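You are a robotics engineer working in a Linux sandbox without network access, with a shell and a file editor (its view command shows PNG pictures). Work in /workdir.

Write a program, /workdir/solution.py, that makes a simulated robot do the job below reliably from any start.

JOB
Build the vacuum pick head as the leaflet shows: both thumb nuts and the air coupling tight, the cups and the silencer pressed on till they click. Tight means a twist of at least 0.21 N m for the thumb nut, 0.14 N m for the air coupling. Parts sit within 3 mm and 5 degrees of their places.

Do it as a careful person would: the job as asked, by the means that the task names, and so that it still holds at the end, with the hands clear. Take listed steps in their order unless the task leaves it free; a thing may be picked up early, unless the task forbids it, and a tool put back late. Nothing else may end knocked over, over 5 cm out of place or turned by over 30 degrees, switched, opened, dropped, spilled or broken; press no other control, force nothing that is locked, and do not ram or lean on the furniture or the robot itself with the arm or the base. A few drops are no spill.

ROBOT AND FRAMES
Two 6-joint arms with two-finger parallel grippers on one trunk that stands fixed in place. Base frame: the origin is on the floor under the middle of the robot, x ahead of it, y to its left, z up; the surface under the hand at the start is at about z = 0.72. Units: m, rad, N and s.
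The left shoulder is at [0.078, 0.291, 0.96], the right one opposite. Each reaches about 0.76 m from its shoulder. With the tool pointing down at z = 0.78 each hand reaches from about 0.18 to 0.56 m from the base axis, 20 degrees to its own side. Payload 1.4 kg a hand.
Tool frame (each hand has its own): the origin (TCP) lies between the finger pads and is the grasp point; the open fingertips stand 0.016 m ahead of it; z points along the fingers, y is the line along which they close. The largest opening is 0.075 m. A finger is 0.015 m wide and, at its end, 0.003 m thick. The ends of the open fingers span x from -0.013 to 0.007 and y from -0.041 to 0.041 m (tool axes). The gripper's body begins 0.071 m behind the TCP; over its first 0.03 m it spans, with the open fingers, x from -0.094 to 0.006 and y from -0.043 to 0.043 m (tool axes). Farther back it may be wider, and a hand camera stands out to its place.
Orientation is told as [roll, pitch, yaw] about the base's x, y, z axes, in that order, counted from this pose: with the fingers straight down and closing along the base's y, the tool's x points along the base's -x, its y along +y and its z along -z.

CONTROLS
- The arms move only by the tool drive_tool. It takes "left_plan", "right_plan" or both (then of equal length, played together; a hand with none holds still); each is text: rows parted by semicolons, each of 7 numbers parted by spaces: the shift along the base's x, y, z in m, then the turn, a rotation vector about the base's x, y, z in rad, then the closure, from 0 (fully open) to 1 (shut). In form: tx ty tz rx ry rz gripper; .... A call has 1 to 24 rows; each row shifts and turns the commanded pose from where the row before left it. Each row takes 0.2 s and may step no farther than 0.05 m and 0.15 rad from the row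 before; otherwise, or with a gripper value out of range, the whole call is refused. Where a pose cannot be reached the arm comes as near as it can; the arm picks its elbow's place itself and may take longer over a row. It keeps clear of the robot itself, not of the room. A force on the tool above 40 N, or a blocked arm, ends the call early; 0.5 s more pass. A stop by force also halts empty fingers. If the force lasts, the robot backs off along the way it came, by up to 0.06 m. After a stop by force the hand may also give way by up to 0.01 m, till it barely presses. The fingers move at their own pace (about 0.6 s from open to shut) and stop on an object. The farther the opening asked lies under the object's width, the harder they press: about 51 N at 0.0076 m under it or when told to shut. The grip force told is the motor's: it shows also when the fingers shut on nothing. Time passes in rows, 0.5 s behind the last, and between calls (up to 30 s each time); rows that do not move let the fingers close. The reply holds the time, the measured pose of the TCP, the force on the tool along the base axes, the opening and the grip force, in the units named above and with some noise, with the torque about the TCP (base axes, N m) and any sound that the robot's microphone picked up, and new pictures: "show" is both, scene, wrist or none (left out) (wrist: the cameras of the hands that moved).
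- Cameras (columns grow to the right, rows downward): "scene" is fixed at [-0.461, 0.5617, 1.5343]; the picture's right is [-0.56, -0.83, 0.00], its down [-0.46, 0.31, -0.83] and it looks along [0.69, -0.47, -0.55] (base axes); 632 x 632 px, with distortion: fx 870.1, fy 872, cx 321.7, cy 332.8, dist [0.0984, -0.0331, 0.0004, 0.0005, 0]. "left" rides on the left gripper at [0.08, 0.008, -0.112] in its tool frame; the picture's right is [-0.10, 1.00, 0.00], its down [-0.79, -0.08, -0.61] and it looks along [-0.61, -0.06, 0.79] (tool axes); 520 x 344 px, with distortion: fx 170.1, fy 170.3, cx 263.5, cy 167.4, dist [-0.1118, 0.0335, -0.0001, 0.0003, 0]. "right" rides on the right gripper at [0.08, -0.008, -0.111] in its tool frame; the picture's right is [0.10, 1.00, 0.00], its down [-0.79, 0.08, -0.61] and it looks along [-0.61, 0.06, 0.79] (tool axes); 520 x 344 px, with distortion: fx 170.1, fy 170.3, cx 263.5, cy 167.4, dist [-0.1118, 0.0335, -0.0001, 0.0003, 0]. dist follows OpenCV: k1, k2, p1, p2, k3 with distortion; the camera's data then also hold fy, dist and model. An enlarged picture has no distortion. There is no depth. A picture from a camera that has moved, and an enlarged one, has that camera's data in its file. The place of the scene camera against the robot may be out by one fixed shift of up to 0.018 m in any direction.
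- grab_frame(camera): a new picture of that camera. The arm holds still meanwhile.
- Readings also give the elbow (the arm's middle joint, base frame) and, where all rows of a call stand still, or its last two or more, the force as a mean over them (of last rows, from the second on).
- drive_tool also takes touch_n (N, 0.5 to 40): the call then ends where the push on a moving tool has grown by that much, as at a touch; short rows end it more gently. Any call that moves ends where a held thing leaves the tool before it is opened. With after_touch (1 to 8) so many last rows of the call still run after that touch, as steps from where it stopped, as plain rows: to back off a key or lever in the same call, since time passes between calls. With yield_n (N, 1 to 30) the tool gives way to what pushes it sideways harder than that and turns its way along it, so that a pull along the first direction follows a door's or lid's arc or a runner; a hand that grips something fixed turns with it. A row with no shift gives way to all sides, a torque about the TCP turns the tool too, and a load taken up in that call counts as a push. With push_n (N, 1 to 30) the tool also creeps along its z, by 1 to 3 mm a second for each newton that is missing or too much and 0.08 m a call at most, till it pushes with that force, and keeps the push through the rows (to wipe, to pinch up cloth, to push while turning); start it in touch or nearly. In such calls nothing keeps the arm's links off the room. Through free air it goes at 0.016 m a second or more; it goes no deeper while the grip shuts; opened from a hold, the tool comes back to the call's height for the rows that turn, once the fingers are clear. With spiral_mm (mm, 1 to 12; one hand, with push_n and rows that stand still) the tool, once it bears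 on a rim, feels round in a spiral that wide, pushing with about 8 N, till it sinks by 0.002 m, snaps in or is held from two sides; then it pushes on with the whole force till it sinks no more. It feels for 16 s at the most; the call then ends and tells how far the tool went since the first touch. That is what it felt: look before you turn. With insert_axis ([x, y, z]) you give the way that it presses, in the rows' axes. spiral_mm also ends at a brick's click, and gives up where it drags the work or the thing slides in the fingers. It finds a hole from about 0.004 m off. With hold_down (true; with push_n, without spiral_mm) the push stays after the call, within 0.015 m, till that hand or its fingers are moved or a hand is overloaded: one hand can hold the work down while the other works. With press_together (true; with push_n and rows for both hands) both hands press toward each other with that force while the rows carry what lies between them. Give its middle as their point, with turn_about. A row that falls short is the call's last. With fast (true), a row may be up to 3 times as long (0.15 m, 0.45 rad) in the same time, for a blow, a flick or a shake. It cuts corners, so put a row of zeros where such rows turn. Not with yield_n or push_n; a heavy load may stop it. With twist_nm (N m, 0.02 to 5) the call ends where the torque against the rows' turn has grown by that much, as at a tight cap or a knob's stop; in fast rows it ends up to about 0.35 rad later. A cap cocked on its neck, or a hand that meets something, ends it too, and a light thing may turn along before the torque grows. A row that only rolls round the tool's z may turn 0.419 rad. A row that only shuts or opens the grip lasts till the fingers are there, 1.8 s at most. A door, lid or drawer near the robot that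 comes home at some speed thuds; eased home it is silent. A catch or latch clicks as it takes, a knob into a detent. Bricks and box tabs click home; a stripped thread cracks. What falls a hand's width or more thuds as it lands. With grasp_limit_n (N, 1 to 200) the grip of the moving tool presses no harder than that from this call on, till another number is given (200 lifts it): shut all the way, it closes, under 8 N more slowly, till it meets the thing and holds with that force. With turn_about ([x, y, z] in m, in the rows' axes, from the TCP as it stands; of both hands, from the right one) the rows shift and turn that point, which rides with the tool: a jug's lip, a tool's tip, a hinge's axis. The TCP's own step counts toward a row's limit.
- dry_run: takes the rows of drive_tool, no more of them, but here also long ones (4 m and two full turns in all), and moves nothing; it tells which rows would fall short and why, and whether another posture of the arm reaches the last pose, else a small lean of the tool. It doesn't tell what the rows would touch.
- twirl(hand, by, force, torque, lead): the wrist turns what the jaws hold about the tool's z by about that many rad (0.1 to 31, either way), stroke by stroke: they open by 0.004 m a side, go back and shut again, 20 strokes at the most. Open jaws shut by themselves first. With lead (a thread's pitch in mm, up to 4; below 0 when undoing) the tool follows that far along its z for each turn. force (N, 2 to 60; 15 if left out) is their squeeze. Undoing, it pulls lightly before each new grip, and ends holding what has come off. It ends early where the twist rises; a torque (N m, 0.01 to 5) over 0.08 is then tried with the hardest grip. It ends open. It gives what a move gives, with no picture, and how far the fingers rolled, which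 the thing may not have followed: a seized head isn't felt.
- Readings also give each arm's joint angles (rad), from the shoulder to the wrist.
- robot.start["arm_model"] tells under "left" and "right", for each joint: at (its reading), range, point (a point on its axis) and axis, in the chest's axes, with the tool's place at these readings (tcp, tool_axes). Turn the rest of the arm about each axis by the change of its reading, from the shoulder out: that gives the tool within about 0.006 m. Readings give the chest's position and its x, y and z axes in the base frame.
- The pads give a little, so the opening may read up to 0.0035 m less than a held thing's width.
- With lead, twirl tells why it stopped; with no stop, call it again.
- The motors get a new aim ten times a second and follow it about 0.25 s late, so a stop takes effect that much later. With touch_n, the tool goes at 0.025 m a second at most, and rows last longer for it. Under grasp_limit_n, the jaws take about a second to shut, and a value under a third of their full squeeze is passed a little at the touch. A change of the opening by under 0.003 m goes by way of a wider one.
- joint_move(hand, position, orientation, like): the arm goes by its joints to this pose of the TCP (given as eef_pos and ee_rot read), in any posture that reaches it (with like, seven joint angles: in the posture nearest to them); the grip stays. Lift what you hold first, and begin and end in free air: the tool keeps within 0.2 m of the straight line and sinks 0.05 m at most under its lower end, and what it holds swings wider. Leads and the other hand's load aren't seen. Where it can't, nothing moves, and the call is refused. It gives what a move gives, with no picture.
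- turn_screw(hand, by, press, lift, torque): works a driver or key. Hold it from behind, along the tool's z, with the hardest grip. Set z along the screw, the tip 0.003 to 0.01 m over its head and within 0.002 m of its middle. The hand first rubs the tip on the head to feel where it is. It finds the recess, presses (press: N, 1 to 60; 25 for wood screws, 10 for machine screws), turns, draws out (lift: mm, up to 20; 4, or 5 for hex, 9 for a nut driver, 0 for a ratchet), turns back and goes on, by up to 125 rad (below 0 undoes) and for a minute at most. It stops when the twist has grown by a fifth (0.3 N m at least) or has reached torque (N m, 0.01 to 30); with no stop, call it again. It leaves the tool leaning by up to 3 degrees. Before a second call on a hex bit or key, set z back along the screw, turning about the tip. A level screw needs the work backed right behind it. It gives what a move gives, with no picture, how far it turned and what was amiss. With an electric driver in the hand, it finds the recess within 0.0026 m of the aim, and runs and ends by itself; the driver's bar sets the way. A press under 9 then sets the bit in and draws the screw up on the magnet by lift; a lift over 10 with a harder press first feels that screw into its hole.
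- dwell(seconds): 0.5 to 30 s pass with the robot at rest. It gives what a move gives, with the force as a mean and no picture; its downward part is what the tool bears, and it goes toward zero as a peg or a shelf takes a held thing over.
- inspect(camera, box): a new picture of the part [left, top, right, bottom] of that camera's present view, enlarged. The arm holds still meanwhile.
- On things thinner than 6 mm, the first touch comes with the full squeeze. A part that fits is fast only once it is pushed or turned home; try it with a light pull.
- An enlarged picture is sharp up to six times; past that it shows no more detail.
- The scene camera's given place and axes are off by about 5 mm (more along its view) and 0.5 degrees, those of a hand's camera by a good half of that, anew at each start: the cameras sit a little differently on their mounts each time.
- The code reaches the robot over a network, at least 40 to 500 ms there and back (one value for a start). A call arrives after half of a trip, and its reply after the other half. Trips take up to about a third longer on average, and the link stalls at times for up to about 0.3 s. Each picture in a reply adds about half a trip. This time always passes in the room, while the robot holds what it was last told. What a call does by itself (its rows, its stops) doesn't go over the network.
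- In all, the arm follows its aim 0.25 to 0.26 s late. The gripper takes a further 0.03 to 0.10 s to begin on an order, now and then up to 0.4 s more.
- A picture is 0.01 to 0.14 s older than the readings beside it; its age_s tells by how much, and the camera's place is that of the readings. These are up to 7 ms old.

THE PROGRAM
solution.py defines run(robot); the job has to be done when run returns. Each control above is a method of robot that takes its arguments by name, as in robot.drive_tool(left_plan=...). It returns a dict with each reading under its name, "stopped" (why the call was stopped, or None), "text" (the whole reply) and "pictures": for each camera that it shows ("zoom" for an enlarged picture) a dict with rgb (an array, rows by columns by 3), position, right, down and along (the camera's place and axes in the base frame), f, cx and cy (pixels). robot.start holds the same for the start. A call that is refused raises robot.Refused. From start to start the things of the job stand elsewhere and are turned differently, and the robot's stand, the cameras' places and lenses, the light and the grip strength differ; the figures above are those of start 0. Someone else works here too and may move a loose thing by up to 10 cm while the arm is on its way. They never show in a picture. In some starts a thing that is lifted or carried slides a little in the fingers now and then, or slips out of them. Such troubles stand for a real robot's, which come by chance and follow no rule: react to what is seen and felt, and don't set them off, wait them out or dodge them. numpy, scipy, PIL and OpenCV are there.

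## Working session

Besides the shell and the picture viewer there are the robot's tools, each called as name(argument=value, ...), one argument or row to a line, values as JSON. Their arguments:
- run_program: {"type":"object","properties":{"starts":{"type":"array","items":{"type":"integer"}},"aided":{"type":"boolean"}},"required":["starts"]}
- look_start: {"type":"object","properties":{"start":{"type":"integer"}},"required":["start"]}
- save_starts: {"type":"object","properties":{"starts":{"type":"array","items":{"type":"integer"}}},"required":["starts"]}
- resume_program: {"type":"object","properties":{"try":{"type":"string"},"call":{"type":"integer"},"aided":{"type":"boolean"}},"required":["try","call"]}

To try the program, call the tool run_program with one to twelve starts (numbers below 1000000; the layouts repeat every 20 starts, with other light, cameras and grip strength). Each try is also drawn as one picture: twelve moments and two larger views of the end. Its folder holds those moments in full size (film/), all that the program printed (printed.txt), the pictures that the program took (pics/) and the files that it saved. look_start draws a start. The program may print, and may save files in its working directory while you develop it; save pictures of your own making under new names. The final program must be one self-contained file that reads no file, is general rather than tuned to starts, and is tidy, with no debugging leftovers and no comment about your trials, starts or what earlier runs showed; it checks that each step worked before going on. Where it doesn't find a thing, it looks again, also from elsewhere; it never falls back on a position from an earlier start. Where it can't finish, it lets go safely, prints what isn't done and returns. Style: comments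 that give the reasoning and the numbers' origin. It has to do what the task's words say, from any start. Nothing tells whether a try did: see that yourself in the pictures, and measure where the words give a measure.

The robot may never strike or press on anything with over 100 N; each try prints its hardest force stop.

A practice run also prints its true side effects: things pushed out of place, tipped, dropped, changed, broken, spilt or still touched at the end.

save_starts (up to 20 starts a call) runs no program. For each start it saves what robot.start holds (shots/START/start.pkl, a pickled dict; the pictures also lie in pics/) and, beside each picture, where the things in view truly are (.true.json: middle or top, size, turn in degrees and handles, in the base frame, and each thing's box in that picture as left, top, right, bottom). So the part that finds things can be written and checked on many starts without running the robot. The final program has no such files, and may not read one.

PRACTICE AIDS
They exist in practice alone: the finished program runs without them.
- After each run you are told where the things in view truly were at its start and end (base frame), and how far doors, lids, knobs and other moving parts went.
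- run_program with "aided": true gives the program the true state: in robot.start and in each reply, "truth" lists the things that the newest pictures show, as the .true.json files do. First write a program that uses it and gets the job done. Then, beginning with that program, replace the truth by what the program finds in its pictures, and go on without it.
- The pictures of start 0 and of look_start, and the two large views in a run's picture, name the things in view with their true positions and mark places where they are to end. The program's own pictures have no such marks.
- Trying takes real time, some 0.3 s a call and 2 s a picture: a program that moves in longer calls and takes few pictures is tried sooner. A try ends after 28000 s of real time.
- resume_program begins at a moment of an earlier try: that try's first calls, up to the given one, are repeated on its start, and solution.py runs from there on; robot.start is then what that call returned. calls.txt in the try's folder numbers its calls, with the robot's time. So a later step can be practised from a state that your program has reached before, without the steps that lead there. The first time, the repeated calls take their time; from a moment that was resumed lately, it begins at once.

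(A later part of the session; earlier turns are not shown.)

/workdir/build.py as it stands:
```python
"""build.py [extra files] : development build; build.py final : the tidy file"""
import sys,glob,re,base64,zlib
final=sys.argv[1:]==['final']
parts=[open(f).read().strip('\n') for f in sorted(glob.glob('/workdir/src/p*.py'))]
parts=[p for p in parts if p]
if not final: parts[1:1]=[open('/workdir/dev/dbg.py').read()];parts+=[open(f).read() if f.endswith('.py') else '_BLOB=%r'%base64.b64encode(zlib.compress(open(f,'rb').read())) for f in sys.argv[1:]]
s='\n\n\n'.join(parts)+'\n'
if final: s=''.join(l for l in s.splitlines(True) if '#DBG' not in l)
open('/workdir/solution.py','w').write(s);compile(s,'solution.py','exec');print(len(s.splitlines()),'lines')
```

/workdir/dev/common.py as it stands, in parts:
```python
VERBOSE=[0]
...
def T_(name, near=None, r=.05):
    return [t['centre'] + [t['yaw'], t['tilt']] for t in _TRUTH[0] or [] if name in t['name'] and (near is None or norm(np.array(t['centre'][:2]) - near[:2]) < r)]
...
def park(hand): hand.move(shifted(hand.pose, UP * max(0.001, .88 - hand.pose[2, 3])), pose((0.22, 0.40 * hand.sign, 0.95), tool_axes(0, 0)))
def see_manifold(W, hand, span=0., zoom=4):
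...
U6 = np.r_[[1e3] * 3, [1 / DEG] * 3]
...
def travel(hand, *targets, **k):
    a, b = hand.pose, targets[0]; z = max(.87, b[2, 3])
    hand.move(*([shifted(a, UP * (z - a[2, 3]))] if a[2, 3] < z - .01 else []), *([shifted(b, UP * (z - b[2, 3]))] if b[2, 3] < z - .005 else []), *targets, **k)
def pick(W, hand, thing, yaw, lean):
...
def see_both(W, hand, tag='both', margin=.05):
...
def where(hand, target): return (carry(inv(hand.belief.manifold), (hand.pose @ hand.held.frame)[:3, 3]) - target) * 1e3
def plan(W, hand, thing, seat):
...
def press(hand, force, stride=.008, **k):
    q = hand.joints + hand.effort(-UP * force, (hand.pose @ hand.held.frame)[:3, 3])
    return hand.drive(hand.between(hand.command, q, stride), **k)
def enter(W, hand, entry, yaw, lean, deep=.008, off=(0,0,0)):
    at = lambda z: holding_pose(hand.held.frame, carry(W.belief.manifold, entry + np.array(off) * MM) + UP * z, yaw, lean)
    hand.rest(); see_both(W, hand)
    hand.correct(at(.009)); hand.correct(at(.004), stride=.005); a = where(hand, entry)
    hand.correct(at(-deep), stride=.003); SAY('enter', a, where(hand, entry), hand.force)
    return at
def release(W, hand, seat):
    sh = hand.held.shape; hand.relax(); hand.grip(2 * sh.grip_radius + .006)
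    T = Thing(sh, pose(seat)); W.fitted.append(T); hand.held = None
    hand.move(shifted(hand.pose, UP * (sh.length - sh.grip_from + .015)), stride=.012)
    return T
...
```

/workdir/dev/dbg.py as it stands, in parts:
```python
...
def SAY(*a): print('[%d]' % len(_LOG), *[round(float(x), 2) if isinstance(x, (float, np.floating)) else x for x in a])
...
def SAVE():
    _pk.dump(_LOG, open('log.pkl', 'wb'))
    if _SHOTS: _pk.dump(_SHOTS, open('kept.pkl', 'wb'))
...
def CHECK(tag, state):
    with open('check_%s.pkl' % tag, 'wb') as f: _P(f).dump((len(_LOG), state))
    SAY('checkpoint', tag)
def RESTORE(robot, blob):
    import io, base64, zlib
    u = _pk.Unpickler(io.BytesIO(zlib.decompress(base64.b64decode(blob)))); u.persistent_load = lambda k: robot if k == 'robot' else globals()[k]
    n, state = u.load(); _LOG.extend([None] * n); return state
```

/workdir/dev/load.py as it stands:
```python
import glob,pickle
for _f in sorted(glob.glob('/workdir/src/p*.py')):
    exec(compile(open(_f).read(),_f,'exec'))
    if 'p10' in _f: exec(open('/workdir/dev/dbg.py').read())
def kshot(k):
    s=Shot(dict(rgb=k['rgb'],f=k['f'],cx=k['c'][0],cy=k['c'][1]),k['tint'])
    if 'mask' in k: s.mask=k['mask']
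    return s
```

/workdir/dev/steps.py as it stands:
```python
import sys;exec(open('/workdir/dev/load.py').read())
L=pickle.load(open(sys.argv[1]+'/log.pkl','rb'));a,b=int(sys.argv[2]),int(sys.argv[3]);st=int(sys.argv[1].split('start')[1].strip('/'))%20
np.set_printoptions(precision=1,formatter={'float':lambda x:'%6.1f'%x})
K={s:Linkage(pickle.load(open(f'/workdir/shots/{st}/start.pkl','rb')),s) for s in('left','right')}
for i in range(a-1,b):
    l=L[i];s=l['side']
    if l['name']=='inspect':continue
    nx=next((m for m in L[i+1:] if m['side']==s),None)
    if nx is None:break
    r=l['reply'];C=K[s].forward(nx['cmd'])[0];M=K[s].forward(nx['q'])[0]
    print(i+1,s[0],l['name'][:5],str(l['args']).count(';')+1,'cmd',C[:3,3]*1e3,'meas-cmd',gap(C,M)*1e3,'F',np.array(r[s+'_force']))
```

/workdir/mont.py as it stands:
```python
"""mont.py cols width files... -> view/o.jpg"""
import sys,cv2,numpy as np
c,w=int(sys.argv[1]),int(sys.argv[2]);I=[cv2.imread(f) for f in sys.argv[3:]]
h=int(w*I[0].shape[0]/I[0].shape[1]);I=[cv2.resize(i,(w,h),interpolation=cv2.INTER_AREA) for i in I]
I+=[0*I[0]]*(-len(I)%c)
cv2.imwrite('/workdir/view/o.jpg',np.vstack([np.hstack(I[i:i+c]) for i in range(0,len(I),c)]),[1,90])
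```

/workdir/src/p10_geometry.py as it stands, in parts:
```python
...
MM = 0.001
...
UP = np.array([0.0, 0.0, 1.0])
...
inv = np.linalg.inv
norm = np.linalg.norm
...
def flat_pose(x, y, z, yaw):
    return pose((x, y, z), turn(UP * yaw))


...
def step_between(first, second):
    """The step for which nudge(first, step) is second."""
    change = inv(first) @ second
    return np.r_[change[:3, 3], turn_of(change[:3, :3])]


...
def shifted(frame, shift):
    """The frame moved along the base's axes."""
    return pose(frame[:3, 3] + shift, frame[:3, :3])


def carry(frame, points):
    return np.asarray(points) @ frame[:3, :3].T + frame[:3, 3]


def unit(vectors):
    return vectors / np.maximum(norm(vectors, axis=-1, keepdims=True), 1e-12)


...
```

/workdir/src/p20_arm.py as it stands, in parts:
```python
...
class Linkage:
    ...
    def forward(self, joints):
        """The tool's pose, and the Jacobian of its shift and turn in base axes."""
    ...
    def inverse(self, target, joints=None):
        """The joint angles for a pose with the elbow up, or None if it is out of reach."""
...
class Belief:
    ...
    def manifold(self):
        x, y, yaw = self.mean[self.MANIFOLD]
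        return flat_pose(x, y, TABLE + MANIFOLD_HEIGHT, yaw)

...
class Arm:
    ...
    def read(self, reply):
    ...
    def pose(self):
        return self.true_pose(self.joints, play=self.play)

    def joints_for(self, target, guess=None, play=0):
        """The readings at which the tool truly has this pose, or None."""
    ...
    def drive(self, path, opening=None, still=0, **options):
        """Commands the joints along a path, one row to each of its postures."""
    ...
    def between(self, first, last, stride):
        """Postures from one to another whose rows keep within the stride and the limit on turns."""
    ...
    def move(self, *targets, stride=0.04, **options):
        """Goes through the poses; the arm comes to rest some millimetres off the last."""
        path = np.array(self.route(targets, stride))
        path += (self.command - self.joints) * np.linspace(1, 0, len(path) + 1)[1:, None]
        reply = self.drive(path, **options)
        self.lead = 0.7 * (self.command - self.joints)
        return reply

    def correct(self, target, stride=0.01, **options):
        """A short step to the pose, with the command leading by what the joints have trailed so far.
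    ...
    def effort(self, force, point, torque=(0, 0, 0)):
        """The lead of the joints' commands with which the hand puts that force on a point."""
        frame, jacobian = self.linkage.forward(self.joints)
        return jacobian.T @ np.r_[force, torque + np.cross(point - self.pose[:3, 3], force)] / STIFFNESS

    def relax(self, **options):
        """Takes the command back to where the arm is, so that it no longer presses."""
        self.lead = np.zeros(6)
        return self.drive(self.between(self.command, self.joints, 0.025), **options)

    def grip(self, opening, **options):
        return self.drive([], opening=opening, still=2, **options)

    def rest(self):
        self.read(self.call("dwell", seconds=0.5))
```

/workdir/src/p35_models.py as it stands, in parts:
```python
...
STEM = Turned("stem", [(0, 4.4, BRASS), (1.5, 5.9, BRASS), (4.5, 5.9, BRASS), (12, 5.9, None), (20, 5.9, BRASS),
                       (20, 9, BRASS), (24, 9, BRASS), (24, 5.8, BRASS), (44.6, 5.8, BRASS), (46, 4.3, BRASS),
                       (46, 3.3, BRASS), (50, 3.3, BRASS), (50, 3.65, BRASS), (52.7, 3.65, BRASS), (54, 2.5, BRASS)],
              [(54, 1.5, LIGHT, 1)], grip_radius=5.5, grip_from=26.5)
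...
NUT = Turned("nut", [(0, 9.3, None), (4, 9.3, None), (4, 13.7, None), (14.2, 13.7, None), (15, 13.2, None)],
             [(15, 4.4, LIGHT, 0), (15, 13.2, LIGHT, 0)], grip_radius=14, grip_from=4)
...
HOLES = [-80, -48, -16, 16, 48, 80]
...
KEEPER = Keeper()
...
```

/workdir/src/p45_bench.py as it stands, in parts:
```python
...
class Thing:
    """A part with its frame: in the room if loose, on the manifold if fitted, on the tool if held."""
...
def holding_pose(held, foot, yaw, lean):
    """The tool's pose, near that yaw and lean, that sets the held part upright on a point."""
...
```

resume_program(
  try="016_start0",
  call=61,
  aided=true,
)

```text
start 0: the program ran to its end; ended at 185 s after 78 calls; force stops 0; side effects: stem is still touched; picture: runs/017_start0/film.png
truly, at the start (base frame, m): vacuum manifold middle [0.42, -0.013, 0.749], turned -92.0 degrees; brass stem middle [0.325, 0.308, 0.759], turned -103.0 degrees; brass stem middle [0.314, 0.259, 0.759], turned -103.0 degrees; brass stem middle [0.392, 0.293, 0.759], turned 161.0 degrees; brass stem middle [0.362, 0.248, 0.759], turned -103.0 degrees; brass stem middle [0.433, 0.273, 0.759], turned 150.0 degrees; brass stem middle [0.411, 0.236, 0.759], turned -103.0 degrees; keeper plate middle [0.294, -0.051, 0.74], turned -95.0 degrees; suction cup middle [0.377, -0.239, 0.744], turned -90.0 degrees; suction cup middle [0.377, -0.289, 0.744], turned -90.0 degrees; suction cup middle [0.427, -0.239, 0.744], turned -90.0 degrees; suction cup middle [0.427, -0.289, 0.744], turned -90.0 degrees; suction cup middle [0.477, -0.239, 0.744], turned -90.0 degrees; suction cup middle [0.47, -0.28, 0.744], turned -123.0 degrees; thumb nut middle [0.527, -0.239, 0.739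], turned -90.0 degrees; thumb nut middle [0.527, -0.289, 0.739], turned -90.0 degrees
truly, at the end (base frame, m): vacuum manifold middle [0.42, -0.013, 0.749], turned -92.0 degrees; brass stem middle [0.325, 0.308, 0.759], turned -103.0 degrees; brass stem middle [0.446, -0.03, 0.764], turned -36.0 degrees; brass stem middle [0.392, 0.293, 0.759], turned 161.0 degrees; brass stem middle [0.362, 0.248, 0.759], turned -103.0 degrees; brass stem middle [0.433, 0.273, 0.759], turned 150.0 degrees; brass stem middle [0.411, 0.236, 0.759], turned -103.0 degrees; keeper plate middle [0.294, -0.051, 0.74], turned -95.0 degrees; suction cup middle [0.377, -0.239, 0.744], turned -90.0 degrees; suction cup middle [0.377, -0.289, 0.744], turned -90.0 degrees; suction cup middle [0.427, -0.239, 0.744], turned -90.0 degrees; suction cup middle [0.427, -0.289, 0.744], turned -90.0 degrees; suction cup middle [0.477, -0.239, 0.744], turned -90.0 degrees; suction cup middle [0.47, -0.28, 0.744], turned -123.0 degrees; thumb nut middle [0.527, -0.239, 0.739], turned -90.0 degrees; thumb nut middle [0.527, -0.289, 0.739], turned -90.0 degrees
[61] 3 1.2 0
[66]     1 (-0.9 -1.5 -10.5) -0.2
[73]     3 (-1.0 1.1 -1.5) (-0.8 0.9 -1.8) (-0.6 -0.4 -4.5) 1.4
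[80]     3 (-4.4 -1.3 -1.3) (-3.4 -1.0 -1.1) (0.9 0.3 -7.1) -0.5
[87]     3 (-1.8 -3.4 -1.1) (-1.1 -2.8 -1.2) (0.0 -0.6 -7.9) 0.8
[87] 3 1.0 3
[92]     1 (0.3 -0.7 -7.2) 0.6
[101]     5 (-1.3 0.6 -0.7) (-1.4 0.3 -1.3) (-1.1 0.5 -0.9) (-0.4 1.2 -1.3) (0.3 -0.4 -11.4) -0.1
[108]     3 (-4.7 -1.4 -1.2) (-3.0 0.8 -1.3) (0.6 -0.5 -6.9) -0.7
[115]     3 (-1.7 -3.2 -1.3) (-1.0 -2.5 -0.2) (0.7 0.5 -7.8) -0.6
[115] 5 1.3 3
[120]     1 (0.2 -0.9 -14.3) -0.2
[125]     1 (-1.0 0.6 -8.4) 1.0
[132]     3 (-5.4 -0.3 -1.4) (-4.4 -0.2 -1.2) (0.8 -0.4 -19.0) -0.9
[139]     3 (-2.1 -4.0 -1.0) (-2.0 -3.5 -0.9) (0.1 -0.4 -17.7) -1.1
```

```bash
cd /workdir && python3 - <<'E'
s=open('dev/common.py').read()
a=s.index('def enter(');b=s.index('def release(')
s=s[:a]+'''def enter(W, hand, entry, yaw, lean, sunk=3.2, force=3, n=12):
    at = lambda z: holding_pose(hand.held.frame, carry(W.belief.manifold, entry) + UP * z, yaw, lean)
    hand.rest(); see_both(W, hand)
    hand.correct(at(.010)); hand.correct(at(.005), stride=.005); hand.correct(at(.002), stride=.004); out = [where(hand, entry)]
    lead = hand.lead.copy(); u = np.zeros(3)
    for i in range(n):
        base = hand.joints_for(at(-.004), hand.joints, hand.play) + lead + hand.effort(-UP * min(i, 2) / 2 * (force - 1), (hand.pose @ hand.held.frame)[:3, 3])
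        q = hand.linkage.inverse(shifted(hand.linkage.forward(base)[0], u), base)
        hand.drive(hand.between(hand.command, q, .003))
        w = where(hand, entry); out.append(w)
        if w[2] < -sunk: break
        e = W.belief.manifold[:3, :3] @ (w * (1, 1, 0)) * MM
        u -= unit(e) * max(1.2 * norm(e), .8 * MM)
    SAY('enter', len(out) - 1, ' '.join('(%.1f %.1f %.1f)' % tuple(w) for w in out), hand.force[2])
    hand.lead = lead
    return at
'''+s[b:]
open('dev/common.py','w').write(s)
E
cat > dev/e12.py <<'E'
def run(robot):
    try:
        W, L, R = RESTORE(robot, _BLOB); B = W.belief
        for t in W.loose:
            if isinstance(t.shape, Keeper): t.shape = KEEPER
        for x in HOLES[::-1]:
            t = min([t for t in W.loose if t.shape is STEM], key=lambda t: t.frame[0, 3]); seat = np.array([x, 0, -20]) * MM; entry = seat * (1, 1, 0)
            c, lean, y0, y1 = plan(W, L, t, seat)
            pick(W, L, t, y0, lean)
            travel(L, holding_pose(L.held.frame, carry(B.manifold, entry) + UP * .018, y1, lean))
            at = enter(W, L, entry, y1, lean)
            L.correct(at(-.024), stride=.005); SAY('in', where(L, seat), L.force)
            press(L, 5, still=1); SAY('pressed', where(L, seat), L.force)
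            release(W, L, seat); SAY(T_('stem', carry(B.manifold, seat), .015))
        CHECK('stems', (W, L, R))
        t = [t for t in W.loose if t.shape is KEEPER][0]; seat = np.array([0, 0, 4]) * MM
        c, lean, y0, y1 = plan(W, L, t, seat)
        pick(W, L, t, y0, lean)
        travel(L, holding_pose(L.held.frame, carry(B.manifold, seat) + UP * .05, y1, lean)); L.rest(); see_both(W, L)
        CHECK('keeper', (W, L, R, y1, lean))
    finally: SAVE()
E
python3 build.py dev/common.py runs/014_start0/check_setup.pkl dev/e12.py
```

```text
1090 lines
```

resume_program(
  try="014_start0",
  call=47,
  aided=true,
)

```text
start 0: the program ran to its end; ended at 268 s after 157 calls; force stops 0; side effects: keeper is still touched; picture: runs/018_start0/film.png
truly, at the start (base frame, m): vacuum manifold middle [0.42, -0.013, 0.749], turned -92.0 degrees; brass stem middle [0.325, 0.308, 0.759], turned -103.0 degrees; brass stem middle [0.314, 0.259, 0.759], turned -103.0 degrees; brass stem middle [0.392, 0.293, 0.759], turned 161.0 degrees; brass stem middle [0.362, 0.248, 0.759], turned -103.0 degrees; brass stem middle [0.433, 0.273, 0.759], turned 150.0 degrees; brass stem middle [0.411, 0.236, 0.759], turned -103.0 degrees; keeper plate middle [0.294, -0.051, 0.74], turned -95.0 degrees; suction cup middle [0.377, -0.239, 0.744], turned -90.0 degrees; suction cup middle [0.377, -0.289, 0.744], turned -90.0 degrees; suction cup middle [0.427, -0.239, 0.744], turned -90.0 degrees; suction cup middle [0.427, -0.289, 0.744], turned -90.0 degrees; suction cup middle [0.477, -0.239, 0.744], turned -90.0 degrees; suction cup middle [0.47, -0.28, 0.744], turned -123.0 degrees; thumb nut middle [0.527, -0.239, 0.739], turned -90.0 degrees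; thumb nut middle [0.527, -0.289, 0.739], turned -90.0 degrees
truly, at the end (base frame, m): vacuum manifold middle [0.42, -0.013, 0.749], turned -92.0 degrees; brass stem middle [0.444, -0.061, 0.761], turned -149.0 degrees; brass stem middle [0.443, -0.093, 0.761], turned -141.0 degrees; brass stem middle [0.447, 0.002, 0.761], turned 124.0 degrees; brass stem middle [0.445, -0.029, 0.761], turned -35.0 degrees; brass stem middle [0.449, 0.067, 0.761], turned 124.0 degrees; brass stem middle [0.448, 0.034, 0.761], turned -88.0 degrees; keeper plate middle [0.446, -0.011, 0.809], turned -91.0 degrees; suction cup middle [0.377, -0.239, 0.744], turned -90.0 degrees; suction cup middle [0.377, -0.289, 0.744], turned -90.0 degrees; suction cup middle [0.427, -0.239, 0.744], turned -90.0 degrees; suction cup middle [0.427, -0.289, 0.744], turned -90.0 degrees; suction cup middle [0.477, -0.239, 0.744], turned -90.0 degrees; suction cup middle [0.47, -0.28, 0.744], turned -123.0 degrees; thumb nut middle [0.527, -0.239, 0.739], turned -90.0 degrees; thumb nut middle [0.527, -0.289, 0.739], turned -90.0 degrees
-0.89] [-0.2  1.3  1.4]
[92] pressed [ 0.27 -0.53 -0.95] [ 8.8 -7.1  5. ]
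[95] [[0.444, -0.061, 0.761, -149.0, 0]]
[95] plan left stem 0.52 [ 0.   -9.15 59.86]
[98] part_stem 85/0.71 [-0.34 -0.05 -0.   -0.14  0.14 -0.  ]
[102] gripped [ 1.22 -1.32  1.02] 10.8 [ 1.35 -1.33  0.91]
[106] held_stem 46/0.81 [ 0.1  -0.18 -0.08 -0.2  -0.33  0.  ]
[109] both 250/0.93 47/0.84 [ 0.08 -0.09 -0.85] [-0.04  0.16 -0.02  0.07  0.26]
[114] enter 2 (-1.1 0.4 3.1) (0.3 0.2 -3.0) (-0.2 -0.5 -8.3) 0.4
[115] in [0.45 0.16 0.39] [-1.   1.1  1.4]
[116] pressed [-0.37  0.3   0.1 ] [ 5.4 -3.6  4.3]
[119] [[0.445, -0.029, 0.761, -35.0, 0]]
[119] plan left stem 0.28 [  8.    -0.53 -37.27]
[122] part_stem 107/0.84 [ 1.46 -0.49 -0.28 -0.29 -0.22  0.  ]
[126] gripped [-0.14 -0.48 -0.17] 10.5 [-0.25 -0.4   0.13]
[130] held_stem 63/0.86 [ 0.02 -0.07 -0.06  0.37 -0.81 -0.  ]
[133] both 341/0.95 69/0.99 [-1.21  0.88 -0.45] [-0.24 -0.   -0.05 -0.02  0.28]
[137] enter 1 (-0.1 0.4 2.7) (0.8 0.3 -3.5) 1.6
[138] in [ 0.94  0.4  -0.38] [ 0.9 -0.6  2. ]
[139] pressed [ 0.46 -0.02 -0.78] [-2.9  1.   3.9]
[142] [[0.447, 0.002, 0.761, 124.0, 0]]
[142] plan left stem 0.23 [ 0.   -9.73  5.99]
[145] part_stem 84/0.71 [-0.05 -1.2  -0.11 -0.23  0.13  0.  ]
[149] gripped [ 1.99 -0.44  1.25] 10.7 [ 2.1  -0.62  1.44]
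[153] held_stem 45/0.82 [ 0.08 -0.36  0.02 -0.37 -0.28 -0.  ]
[156] both 261/0.94 48/0.89 [-0.15 -0.21 -0.9 ] [ 0.01  0.17 -0.01  0.14  0.17]
[161] enter 2 (0.3 -0.1 2.9) (0.1 0.4 -1.4) (-0.3 0.2 -6.3) 0.0
[162] in [0.8  0.11 0.09] [0.7 0.3 3. ]
[163] pressed [ 0.25 -0.01 -0.43] [-3.2  2.7  4. ]
[166] [[0.448, 0.034, 0.761, -88.0, 0]]
[166] plan left stem 0.0 [  0.    -3.5  -30.58]
[169] part_stem 92/0.80 [ 1.05  0.43 -0.3  -0.11 -0.26  0.  ]
[173] gripped [ 0.01  0.1  -0.43] 10.7 [ 0.33  0.23 -0.12]
[177] held_stem 48/0.79 [ 0.15 -0.03 -0.07  0.34 -0.34 -0.  ]
[180] both 316/0.94 59/0.97 [-1.1   0.33 -0.55] [-0.2  -0.   -0.03 -0.08  0.22]
[185] enter 2 (1.2 0.5 1.6) (0.9 0.7 -0.8) (0.0 -1.5 -7.2) 0.5
[186] in [ 0.49 -0.11  0.28] [0.7 0.  1. ]
[187] pressed [ 0.25 -0.32 -0.61] [-7.9  3.   6.2]
[190] [[0.449, 0.067, 0.761, 124.0, 0]]
[190] checkpoint stems
[190] plan left keeper 0.85 [  8.   -94.49 -91.46]
[193] part_keeper 304/0.97 [ 2.36 -0.61  2.23  0.   -0.38  0.19]
[197] gripped [-1.33  0.44  1.02] 29.7 [-0.27  1.11  1.04]
[201] held_keeper 200/0.96 [ 0.8  -0.02  0.08  1.13  0.02 -0.06]
[204] both 162/1.00 188/0.97 [ 2.09 -1.01  0.45] [-0.23 -0.36 -0.1   0.2  -0.22]
[204] checkpoint keeper
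```

```bash
cd /workdir; grep enter runs/018_start0/printed.txt; python3 mont.py 2 780 runs/018_start0/v0193* runs/018_start0/v0201* runs/018_start0/v0204* runs/018_start0/v0180*
```

```text
[66] enter 2 (-0.5 -0.2 1.0) (0.1 0.6 -2.0) (0.0 -0.5 -7.1) 0.6
[90] enter 2 (0.1 0.0 2.8) (0.8 -0.2 -2.9) (0.3 -0.3 -8.1) -0.6
[114] enter 2 (-1.1 0.4 3.1) (0.3 0.2 -3.0) (-0.2 -0.5 -8.3) 0.4
[137] enter 1 (-0.1 0.4 2.7) (0.8 0.3 -3.5) 1.6
[161] enter 2 (0.3 -0.1 2.9) (0.1 0.4 -1.4) (-0.3 0.2 -6.3) 0.0
[185] enter 2 (1.2 0.5 1.6) (0.9 0.7 -0.8) (0.0 -1.5 -7.2) 0.5
```

View /workdir/view/o.jpg

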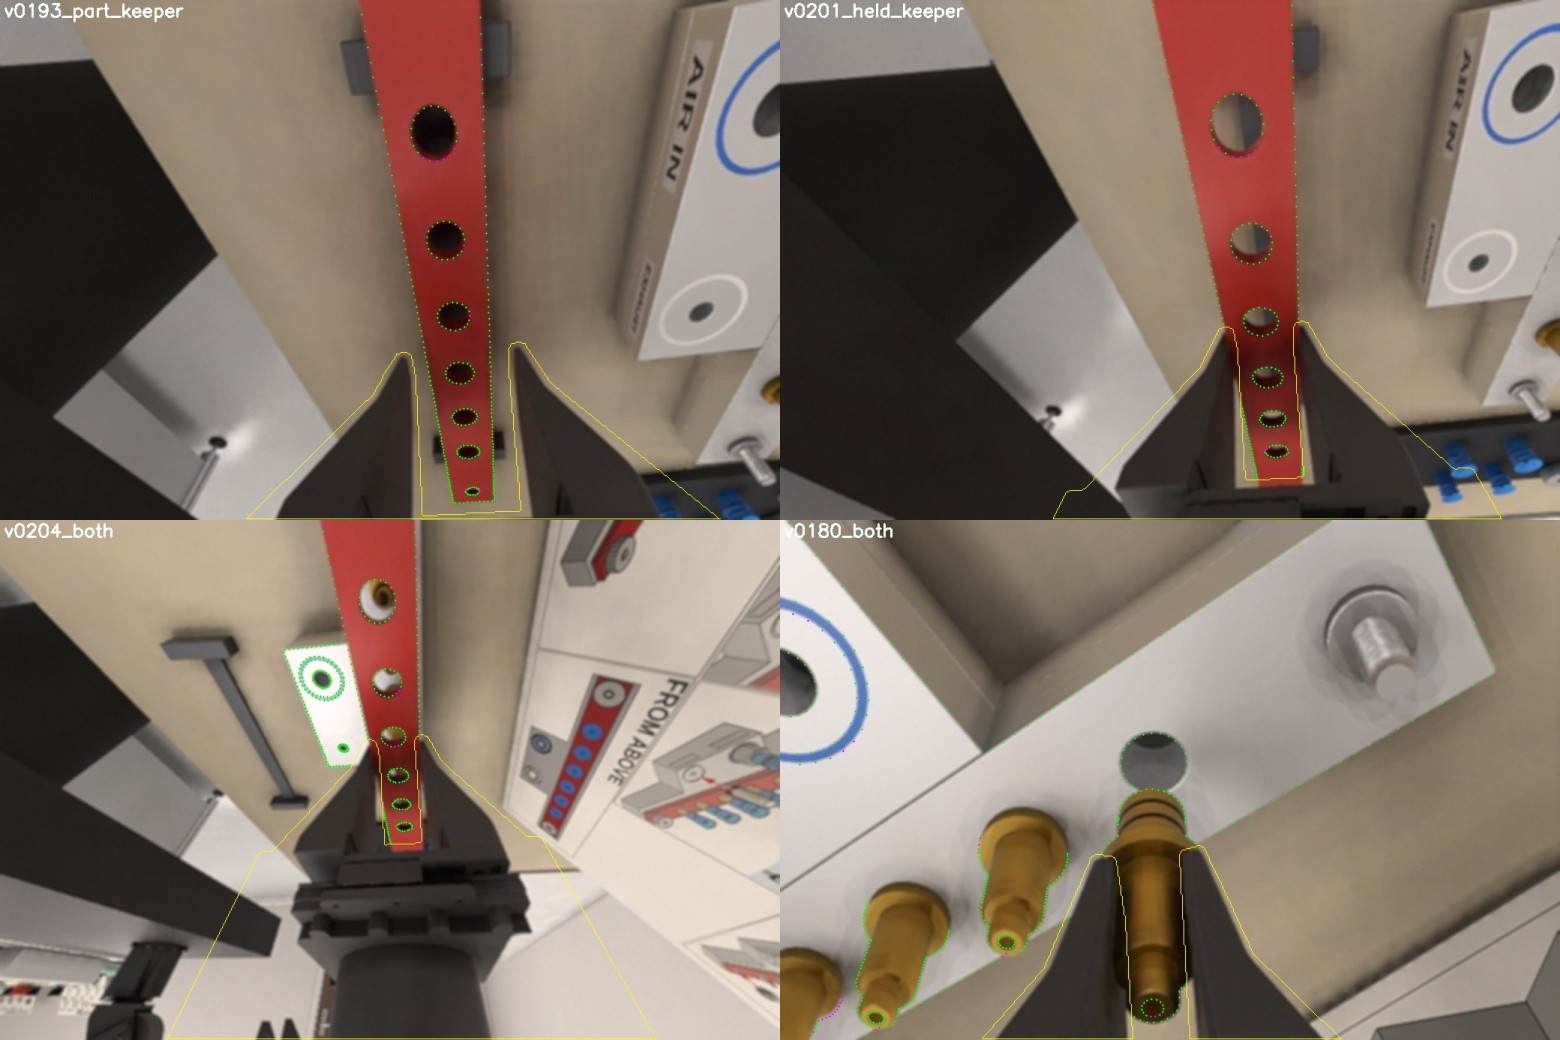

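```bash
cd /workdir && cat > dev/e13.py <<'E'
def run(robot):
    try:
        W, L, R, y1, lean = RESTORE(robot, _BLOB); B = W.belief
        seat = np.array([0, 0, 4]) * MM
        flip = 0 if (L.pose @ L.held.frame)[:3, 0] @ B.manifold[:3, 0] > 0 else math.pi
        at = lambda z: B.manifold @ flat_pose(0, 0, z, flip) @ inv(L.held.frame)
        def err():
            s = step_between(B.manifold @ flat_pose(0, 0, .004, flip), L.pose @ L.held.frame); return s * U6
        L.correct(at(.046)); SAY(err()); L.correct(at(.040), stride=.004); SAY(err()); L.rest(); see_both(W, L); SAY(err())
        for z in (.036, .030, .026, .020, .012, .004, -.002):
            lead = L.lead.copy(); L.correct(at(z), stride=.003); SAY(z, err(), L.force)
            if z < .03: L.lead = lead
        press(L, 6, still=1); SAY(err(), L.force)
        L.relax(); L.grip(.04); W.fitted.append(Thing(KEEPER, pose(seat))); L.held = None
        L.move(shifted(L.pose, UP * .05), stride=.012); L.rest(); VERBOSE[0] = 1; see_manifold(W, L); SAY(T_('keeper'))
        park(L)
        CHECK('kept', (W, L, R))
        t = [t for t in W.loose if t.shape is NUT][0]; seat = np.array([126, 0, 12]) * MM
        c, lean, y0, y1 = plan(W, R, t, seat)
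        pick(W, R, t, y0, lean)
        travel(R, holding_pose(R.held.frame, carry(B.manifold, seat) + UP * .03, y1, lean)); R.rest(); see_both(W, R)
        CHECK('nut', (W, L, R, y1, lean))
    finally: SAVE()
E
python3 build.py dev/common.py runs/018_start0/check_keeper.pkl dev/e13.py
```

```text
1092 lines
```

resume_program(
  try="018_start0",
  call=204,
  aided=true,
)

```text
start 0: the program crashed; ended at 290 s after 18 calls; force stops 1, the hardest at 40 N; side effects: none; picture: runs/019_start0/film.png
truly, at the start (base frame, m): vacuum manifold middle [0.42, -0.013, 0.749], turned -92.0 degrees; brass stem middle [0.325, 0.308, 0.759], turned -103.0 degrees; brass stem middle [0.314, 0.259, 0.759], turned -103.0 degrees; brass stem middle [0.392, 0.293, 0.759], turned 161.0 degrees; brass stem middle [0.362, 0.248, 0.759], turned -103.0 degrees; brass stem middle [0.433, 0.273, 0.759], turned 150.0 degrees; brass stem middle [0.411, 0.236, 0.759], turned -103.0 degrees; keeper plate middle [0.294, -0.051, 0.74], turned -95.0 degrees; suction cup middle [0.377, -0.239, 0.744], turned -90.0 degrees; suction cup middle [0.377, -0.289, 0.744], turned -90.0 degrees; suction cup middle [0.427, -0.239, 0.744], turned -90.0 degrees; suction cup middle [0.427, -0.289, 0.744], turned -90.0 degrees; suction cup middle [0.477, -0.239, 0.744], turned -90.0 degrees; suction cup middle [0.47, -0.28, 0.744], turned -123.0 degrees; thumb nut middle [0.527, -0.239, 0.739], turned -90.0 degrees; thumb nut middle [0.527, -0.289, 0.739], turned -90.0 degrees
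truly, at the end (base frame, m): vacuum manifold middle [0.42, -0.013, 0.749], turned -92.0 degrees; brass stem middle [0.444, -0.062, 0.761], turned -149.0 degrees; brass stem middle [0.443, -0.094, 0.761], turned -141.0 degrees; brass stem middle [0.446, 0.002, 0.761], turned 127.0 degrees; brass stem middle [0.445, -0.03, 0.761], turned -34.0 degrees; brass stem middle [0.345, 0.15, 0.729], turned -108.0 degrees; brass stem middle [0.447, 0.034, 0.761], turned -109.0 degrees; keeper plate middle [0.445, -0.017, 0.784], turned -91.0 degrees; suction cup middle [0.377, -0.239, 0.744], turned -90.0 degrees; suction cup middle [0.377, -0.289, 0.744], turned -90.0 degrees; suction cup middle [0.427, -0.239, 0.744], turned -90.0 degrees; suction cup middle [0.427, -0.289, 0.744], turned -90.0 degrees; suction cup middle [0.477, -0.239, 0.744], turned -90.0 degrees; suction cup middle [0.47, -0.28, 0.744], turned -123.0 degrees; thumb nut middle [0.527, -0.239, 0.739], turned -90.0 degrees; thumb nut middle [0.527, -0.289, 0.739], turned -90.0 degrees
 -0.11  0.07 -0.11] [-0.9  1.7 -1.4]
[212] 0.02 [-0.21 -2.89 15.2  -0.31  0.16 -0.13] [-2.   0.8 -1. ]
[213] 0.01 [-0.42 -2.85  8.29 -0.5   0.36 -0.12] [-1.1  1.7 -0.8]
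[214] 0.0 [-0.03 -2.48  7.9  -0.43  0.26 -0.03] [-1.6  0.7  1.9]
[215] -0.0 [-0.04 -2.35  7.5  -0.43  0.27 -0.05] [-2.9  2.6  3.9]
[216] [-0.33 -2.47  5.54  0.21  0.01  0.21] [-0.1  0.8 16.1]
   [218] left stopped=stopped in row 1 (left hand): the force on the tool passed its limit at 40 N (the readings are from after the stop); the commanded pose is now the measured one stops so far: 1, the hardest at 40 N | stopped in row 1 (left hand): the force on the tool passed its limit at 40 N (the readings are from after the stop); the commanded pose is now the measured one
   [219] left stopped=None stops so far: 1, the hardest at 40 N
   [220] left stopped=None stops so far: 1, the hardest at 40 N
[221] man 292/0.55 [ 0.72  0.1   0.76  1.43  0.94 -0.96]
[221] [[0.445, -0.017, 0.784, -91.0, 0]]
   [222] left stopped=None stops so far: 1, the hardest at 40 N
[222] checkpoint kept
[222] plan right nut 0.15 [ 0.    8.02 23.27]
Traceback (most recent call last):
  File "solution.py", line 1088, in run
    pick(W, R, t, y0, lean)
    ~~~~^^^^^^^^^^^^^^^^^^^
  File "solution.py", line 996, in pick
    travel(hand, shifted(G, UP * lift), opening=2 * shape.grip_radius + .014); hand.rest()
    ~~~~~~^^^^^^^^^^^^^^^^^^^^^^^^^^^^^^^^^^^^^^^^^^^^^^^^^^^^^^^^^^^^^^^^^^^
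  File "solution.py", line 992, in travel
    hand.move(*([shifted(a, UP * (z - a[2, 3]))] if a[2, 3] < z - .01 else []), *([shifted(b, UP * (z - b[2, 3]))] if b[2, 3] < z - .005 else []), *targets, **k)
    ~~~~~~~~~^^^^^^^^^^^^^^^^^^^^^^^^^^^^^^^^^^^^^^^^^^^^^^^^^^^^^^^^^^^^^^^^^^^^^^^^^^^^^^^^^^^^^^^^^^^^^^^^^^^^^^^^^^^^^^^^^^^^^^^^^^^^^^^^^^^^^^^^^^^^^^^^^^^^
  File "solution.py", line 348, in move
    path = np.array(self.route(targets, stride))
                    ~~~~~~~~~~^^^^^^^^^^^^^^^^^
  File "solution.py", line 334, in route
    leg = self.between(joints, self.reach(target), stride)
                               ~~~~~~~~~~^^^^^^^^
  File "solution.py", line 291, in reach
    raise Trouble(f"the {self.side} hand cannot reach {target[:3, 3].round(3)}")
<run_path>.Trouble: the right hand cannot reach [ 0.53 -0.23  0.87]
```

```bash
cd /workdir; head -14 runs/019_start0/printed.txt; python3 dev/steps.py runs/019_start0 205 220 2>&1 | tail -20; python3 mont.py 2 780 runs/019_start0/v0208* runs/019_start0/v0221*
```

```text
[205] [-3.14 -1.94  8.42  0.67  0.37 -0.02]
[206] [-2.12 -3.08 11.49  0.09  0.17 -0.06]
[208] both 188/1.00 43/0.22 [-0.39  0.84  0.57] [ 0.04 -0.16  0.02  0.   -0.12]
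[208] [-1.62 -3.91 10.69  0.08  0.02 -0.87]
[209] 0.04 [-1.22 -4.07 17.2  -0.3   0.18 -0.45] [-4.5  3.1 -1.5]
[210] 0.03 [-0.   -2.33 19.9  -0.05  0.02 -0.31] [ 3.6 -3.4 -2. ]
[211] 0.03 [-0.16 -2.55 19.5  -0.11  0.07 -0.11] [-0.9  1.7 -1.4]
[212] 0.02 [-0.21 -2.89 15.2  -0.31  0.16 -0.13] [-2.   0.8 -1. ]
[213] 0.01 [-0.42 -2.85  8.29 -0.5   0.36 -0.12] [-1.1  1.7 -0.8]
[214] 0.0 [-0.03 -2.48  7.9  -0.43  0.26 -0.03] [-1.6  0.7  1.9]
[215] -0.0 [-0.04 -2.35  7.5  -0.43  0.27 -0.05] [-2.9  2.6  3.9]
[216] [-0.33 -2.47  5.54  0.21  0.01  0.21] [-0.1  0.8 16.1]
   [218] left stopped=stopped in row 1 (left hand): the force on the tool passed its limit at 40 N (the readings are from after the stop); the commanded pose is now the measured one stops so far: 1, the hardest at 40 N | stopped in row 1 (left hand): the force on the tool passed its limit at 40 N (the readings are from after the stop); the commanded pose is now the measured one
   [219] left stopped=None stops so far: 1, the hardest at 40 N
205 l drive 1 cmd [ 448.4  -11.9  817.8] meas-cmd [  -3.0    2.6  -35.6   12.8  -13.3   -1.9] F [  -3.0    2.0   -0.6]
206 l drive 3 cmd [ 447.6  -13.1  827.0] meas-cmd [  -3.1    3.1  -41.7   10.5   -6.7    0.5] F [  -1.5    1.1   -1.9]
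207 l dwell 1 cmd [ 447.6  -13.1  827.0] meas-cmd [  -3.1    2.9  -42.0   10.5   -6.7    0.5] F [  -2.1    1.6   -1.3]
209 l drive 3 cmd [ 448.7  -12.6  834.7] meas-cmd [  -4.3    2.2  -43.2   12.8   -1.0   -5.6] F [  -4.5    3.1   -1.5]
210 l drive 1 cmd [ 450.2  -12.8  835.4] meas-cmd [  -4.0    1.4  -41.2   12.0   -3.5   -7.3] F [   3.6   -3.4   -2.0]
211 l drive 1 cmd [ 451.3  -12.6  834.1] meas-cmd [  -5.2    1.5  -40.3   12.9   -1.8   -6.1] F [  -0.9    1.7   -1.4]
212 l drive 3 cmd [ 452.0  -13.0  828.1] meas-cmd [  -6.3    1.8  -38.6   13.9    2.2   -7.0] F [  -2.0    0.8   -1.0]
213 l drive 3 cmd [ 452.6  -13.8  820.0] meas-cmd [  -6.6    3.0  -37.4   18.6    4.5   -6.2] F [  -1.1    1.7   -0.8]
214 l drive 3 cmd [ 453.5  -14.1  811.9] meas-cmd [  -7.1    3.0  -29.7   16.0    4.1   -4.5] F [  -1.6    0.7    1.9]
215 l drive 3 cmd [ 454.1  -14.4  805.8] meas-cmd [  -7.4    3.5  -24.0   16.4    3.8   -4.9] F [  -2.9    2.6    3.9]
216 l drive 8 cmd [ 439.1   -5.5  760.7] meas-cmd [   6.7   -5.8   19.0  -26.5  -49.0    3.4] F [  -0.1    0.8   16.1]
217 l drive 1 cmd [ 445.8  -11.3  779.7] meas-cmd [   0.1   -0.4    0.5   -2.0  -23.7   -0.5] F [  -7.0    6.3   11.0]
218 l drive 2 cmd [ 448.2  -14.0  774.2] meas-cmd [   0.0    0.0    0.0    0.0    0.0    0.0] F [   1.3   -1.9    0.3]
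219 l drive 5 cmd [ 448.7  -13.0  824.2] meas-cmd [  -2.1    1.0   -9.4    7.9    8.2   -1.2] F [   0.6    1.2   -2.2]
220 l dwell 1 cmd [ 448.7  -13.0  824.2] meas-cmd [  -1.9    1.1   -9.7    7.9    8.2   -1.2] F [   0.0   -0.3   -1.3]
```

View /workdir/view/o.jpg

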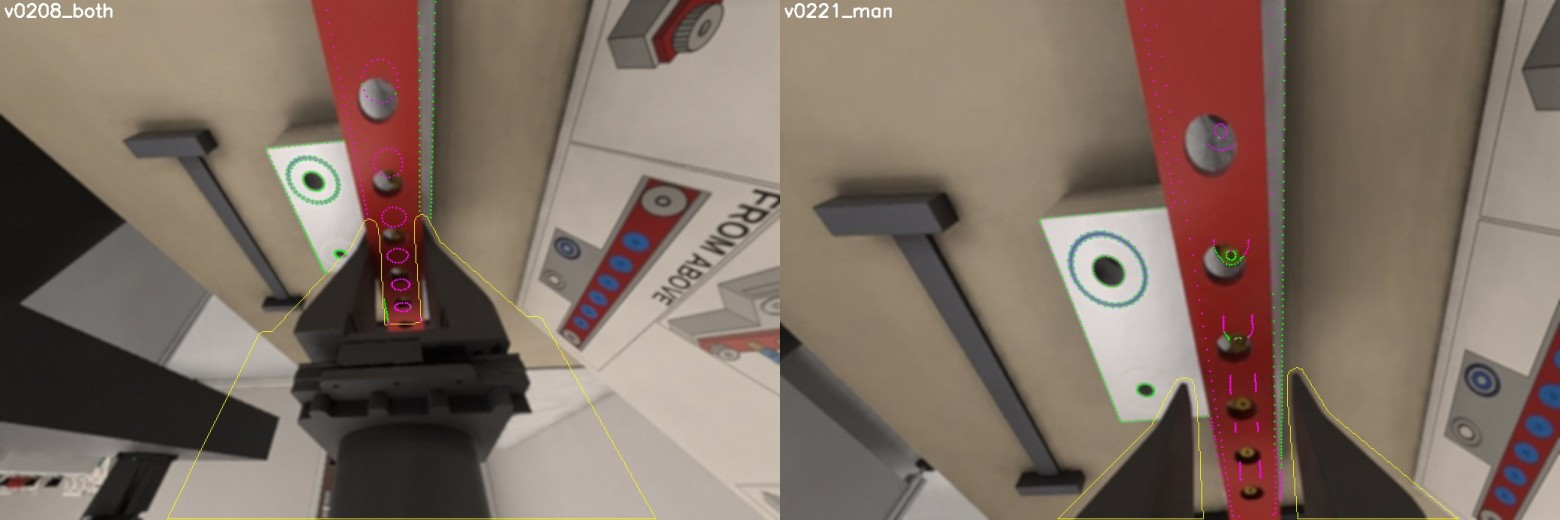

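```bash
cd /workdir && paste runs/018_start0/calls.txt runs/019_start0/calls.txt | awk 'NR%12==0 || NR>200' | head -50; paste runs/014_start0/calls.txt runs/016_start0/calls.txt runs/017_start0/calls.txt runs/018_start0/calls.txt | sed -n 44,64p
```

```text
12 13.1 s inspect	12 13.1 s inspect
24 29.0 s inspect	24 29.0 s inspect
36 44.6 s dwell	36 44.6 s dwell
48 65.2 s drive_tool	48 65.2 s drive_tool
60 80.8 s dwell	60 80.5 s dwell
72 99.1 s drive_tool	72 98.3 s drive_tool
84 114.7 s dwell	84 113.6 s dwell
96 131.6 s drive_tool	96 130.1 s drive_tool
108 146.6 s dwell	108 144.9 s dwell
120 163.0 s drive_tool	120 161.1 s drive_tool
132 178.0 s dwell	132 175.9 s dwell
144 194.0 s dwell	144 191.5 s dwell
156 207.7 s inspect	156 205.0 s inspect
168 224.1 s dwell	168 220.9 s dwell
180 237.6 s inspect	180 234.5 s inspect
192 254.6 s dwell	192 251.5 s dwell
201 263.6 s inspect	201 260.8 s inspect
202 266.4 s drive_tool	202 263.8 s drive_tool
203 267.5 s dwell	203 265.0 s dwell
204 267.7 s inspect	204 265.1 s inspect
	205 266.1 s drive_tool
	206 267.4 s drive_tool
	207 268.6 s dwell
	208 268.8 s inspect
	209 270.4 s drive_tool
	210 271.3 s drive_tool
	211 272.2 s drive_tool
	212 273.5 s drive_tool
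	213 274.8 s drive_tool
	214 276.1 s drive_tool
	215 277.4 s drive_tool
	216 279.8 s drive_tool
	217 280.7 s drive_tool
	218 281.7 s drive_tool
	219 283.5 s drive_tool
	220 284.7 s dwell
	221 284.8 s inspect
	222 289.5 s drive_tool
44 56.4 s drive_tool	44 56.4 s drive_tool	44 56.4 s drive_tool	44 56.4 s drive_tool
45 57.6 s dwell	45 57.6 s dwell	45 57.6 s dwell	45 57.6 s dwell
46 57.8 s inspect	46 57.8 s inspect	46 57.8 s inspect	46 57.8 s inspect
47 62.3 s drive_tool	47 61.4 s drive_tool	47 61.4 s drive_tool	47 61.4 s drive_tool
48 65.2 s drive_tool	48 64.5 s drive_tool	48 64.5 s drive_tool	48 65.2 s drive_tool
49 66.4 s dwell	49 65.7 s dwell	49 65.6 s dwell	49 66.4 s dwell
50 66.6 s inspect	50 65.9 s inspect	50 65.8 s inspect	50 66.6 s inspect
51 67.9 s drive_tool	51 67.2 s drive_tool	51 67.1 s drive_tool	51 68.0 s drive_tool
52 69.2 s drive_tool	52 68.5 s drive_tool	52 68.4 s drive_tool	52 69.2 s drive_tool
53 70.3 s drive_tool	53 69.7 s drive_tool	53 69.5 s drive_tool	53 70.4 s drive_tool
54 71.6 s drive_tool	54 70.9 s drive_tool	54 70.8 s drive_tool	54 71.7 s drive_tool
55 73.1 s drive_tool	55 72.5 s drive_tool	55 72.3 s drive_tool	55 73.2 s drive_tool
56 74.2 s drive_tool	56 73.6 s drive_tool	56 73.4 s drive_tool	56 74.3 s drive_tool
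57 75.4 s dwell	57 74.8 s dwell	57 74.6 s dwell	57 75.5 s dwell
58 75.6 s inspect	58 75.0 s inspect	58 74.7 s inspect	58 75.8 s inspect
59 79.3 s drive_tool	59 78.4 s drive_tool	59 78.1 s drive_tool	59 79.6 s drive_tool
60 80.5 s dwell	60 79.6 s dwell	60 79.3 s dwell	60 80.8 s dwell
61 80.7 s inspect	61 79.8 s inspect	61 79.5 s inspect	61 81.0 s inspect
62 81.7 s drive_tool	62 81.0 s drive_tool	62 80.5 s drive_tool	62 82.0 s drive_tool
63 82.8 s drive_tool	63 82.2 s drive_tool	63 81.4 s drive_tool	63 83.2 s drive_tool
64 84.5 s drive_tool	64 83.3 s drive_tool	64 82.5 s drive_tool	64 84.3 s drive_tool
```

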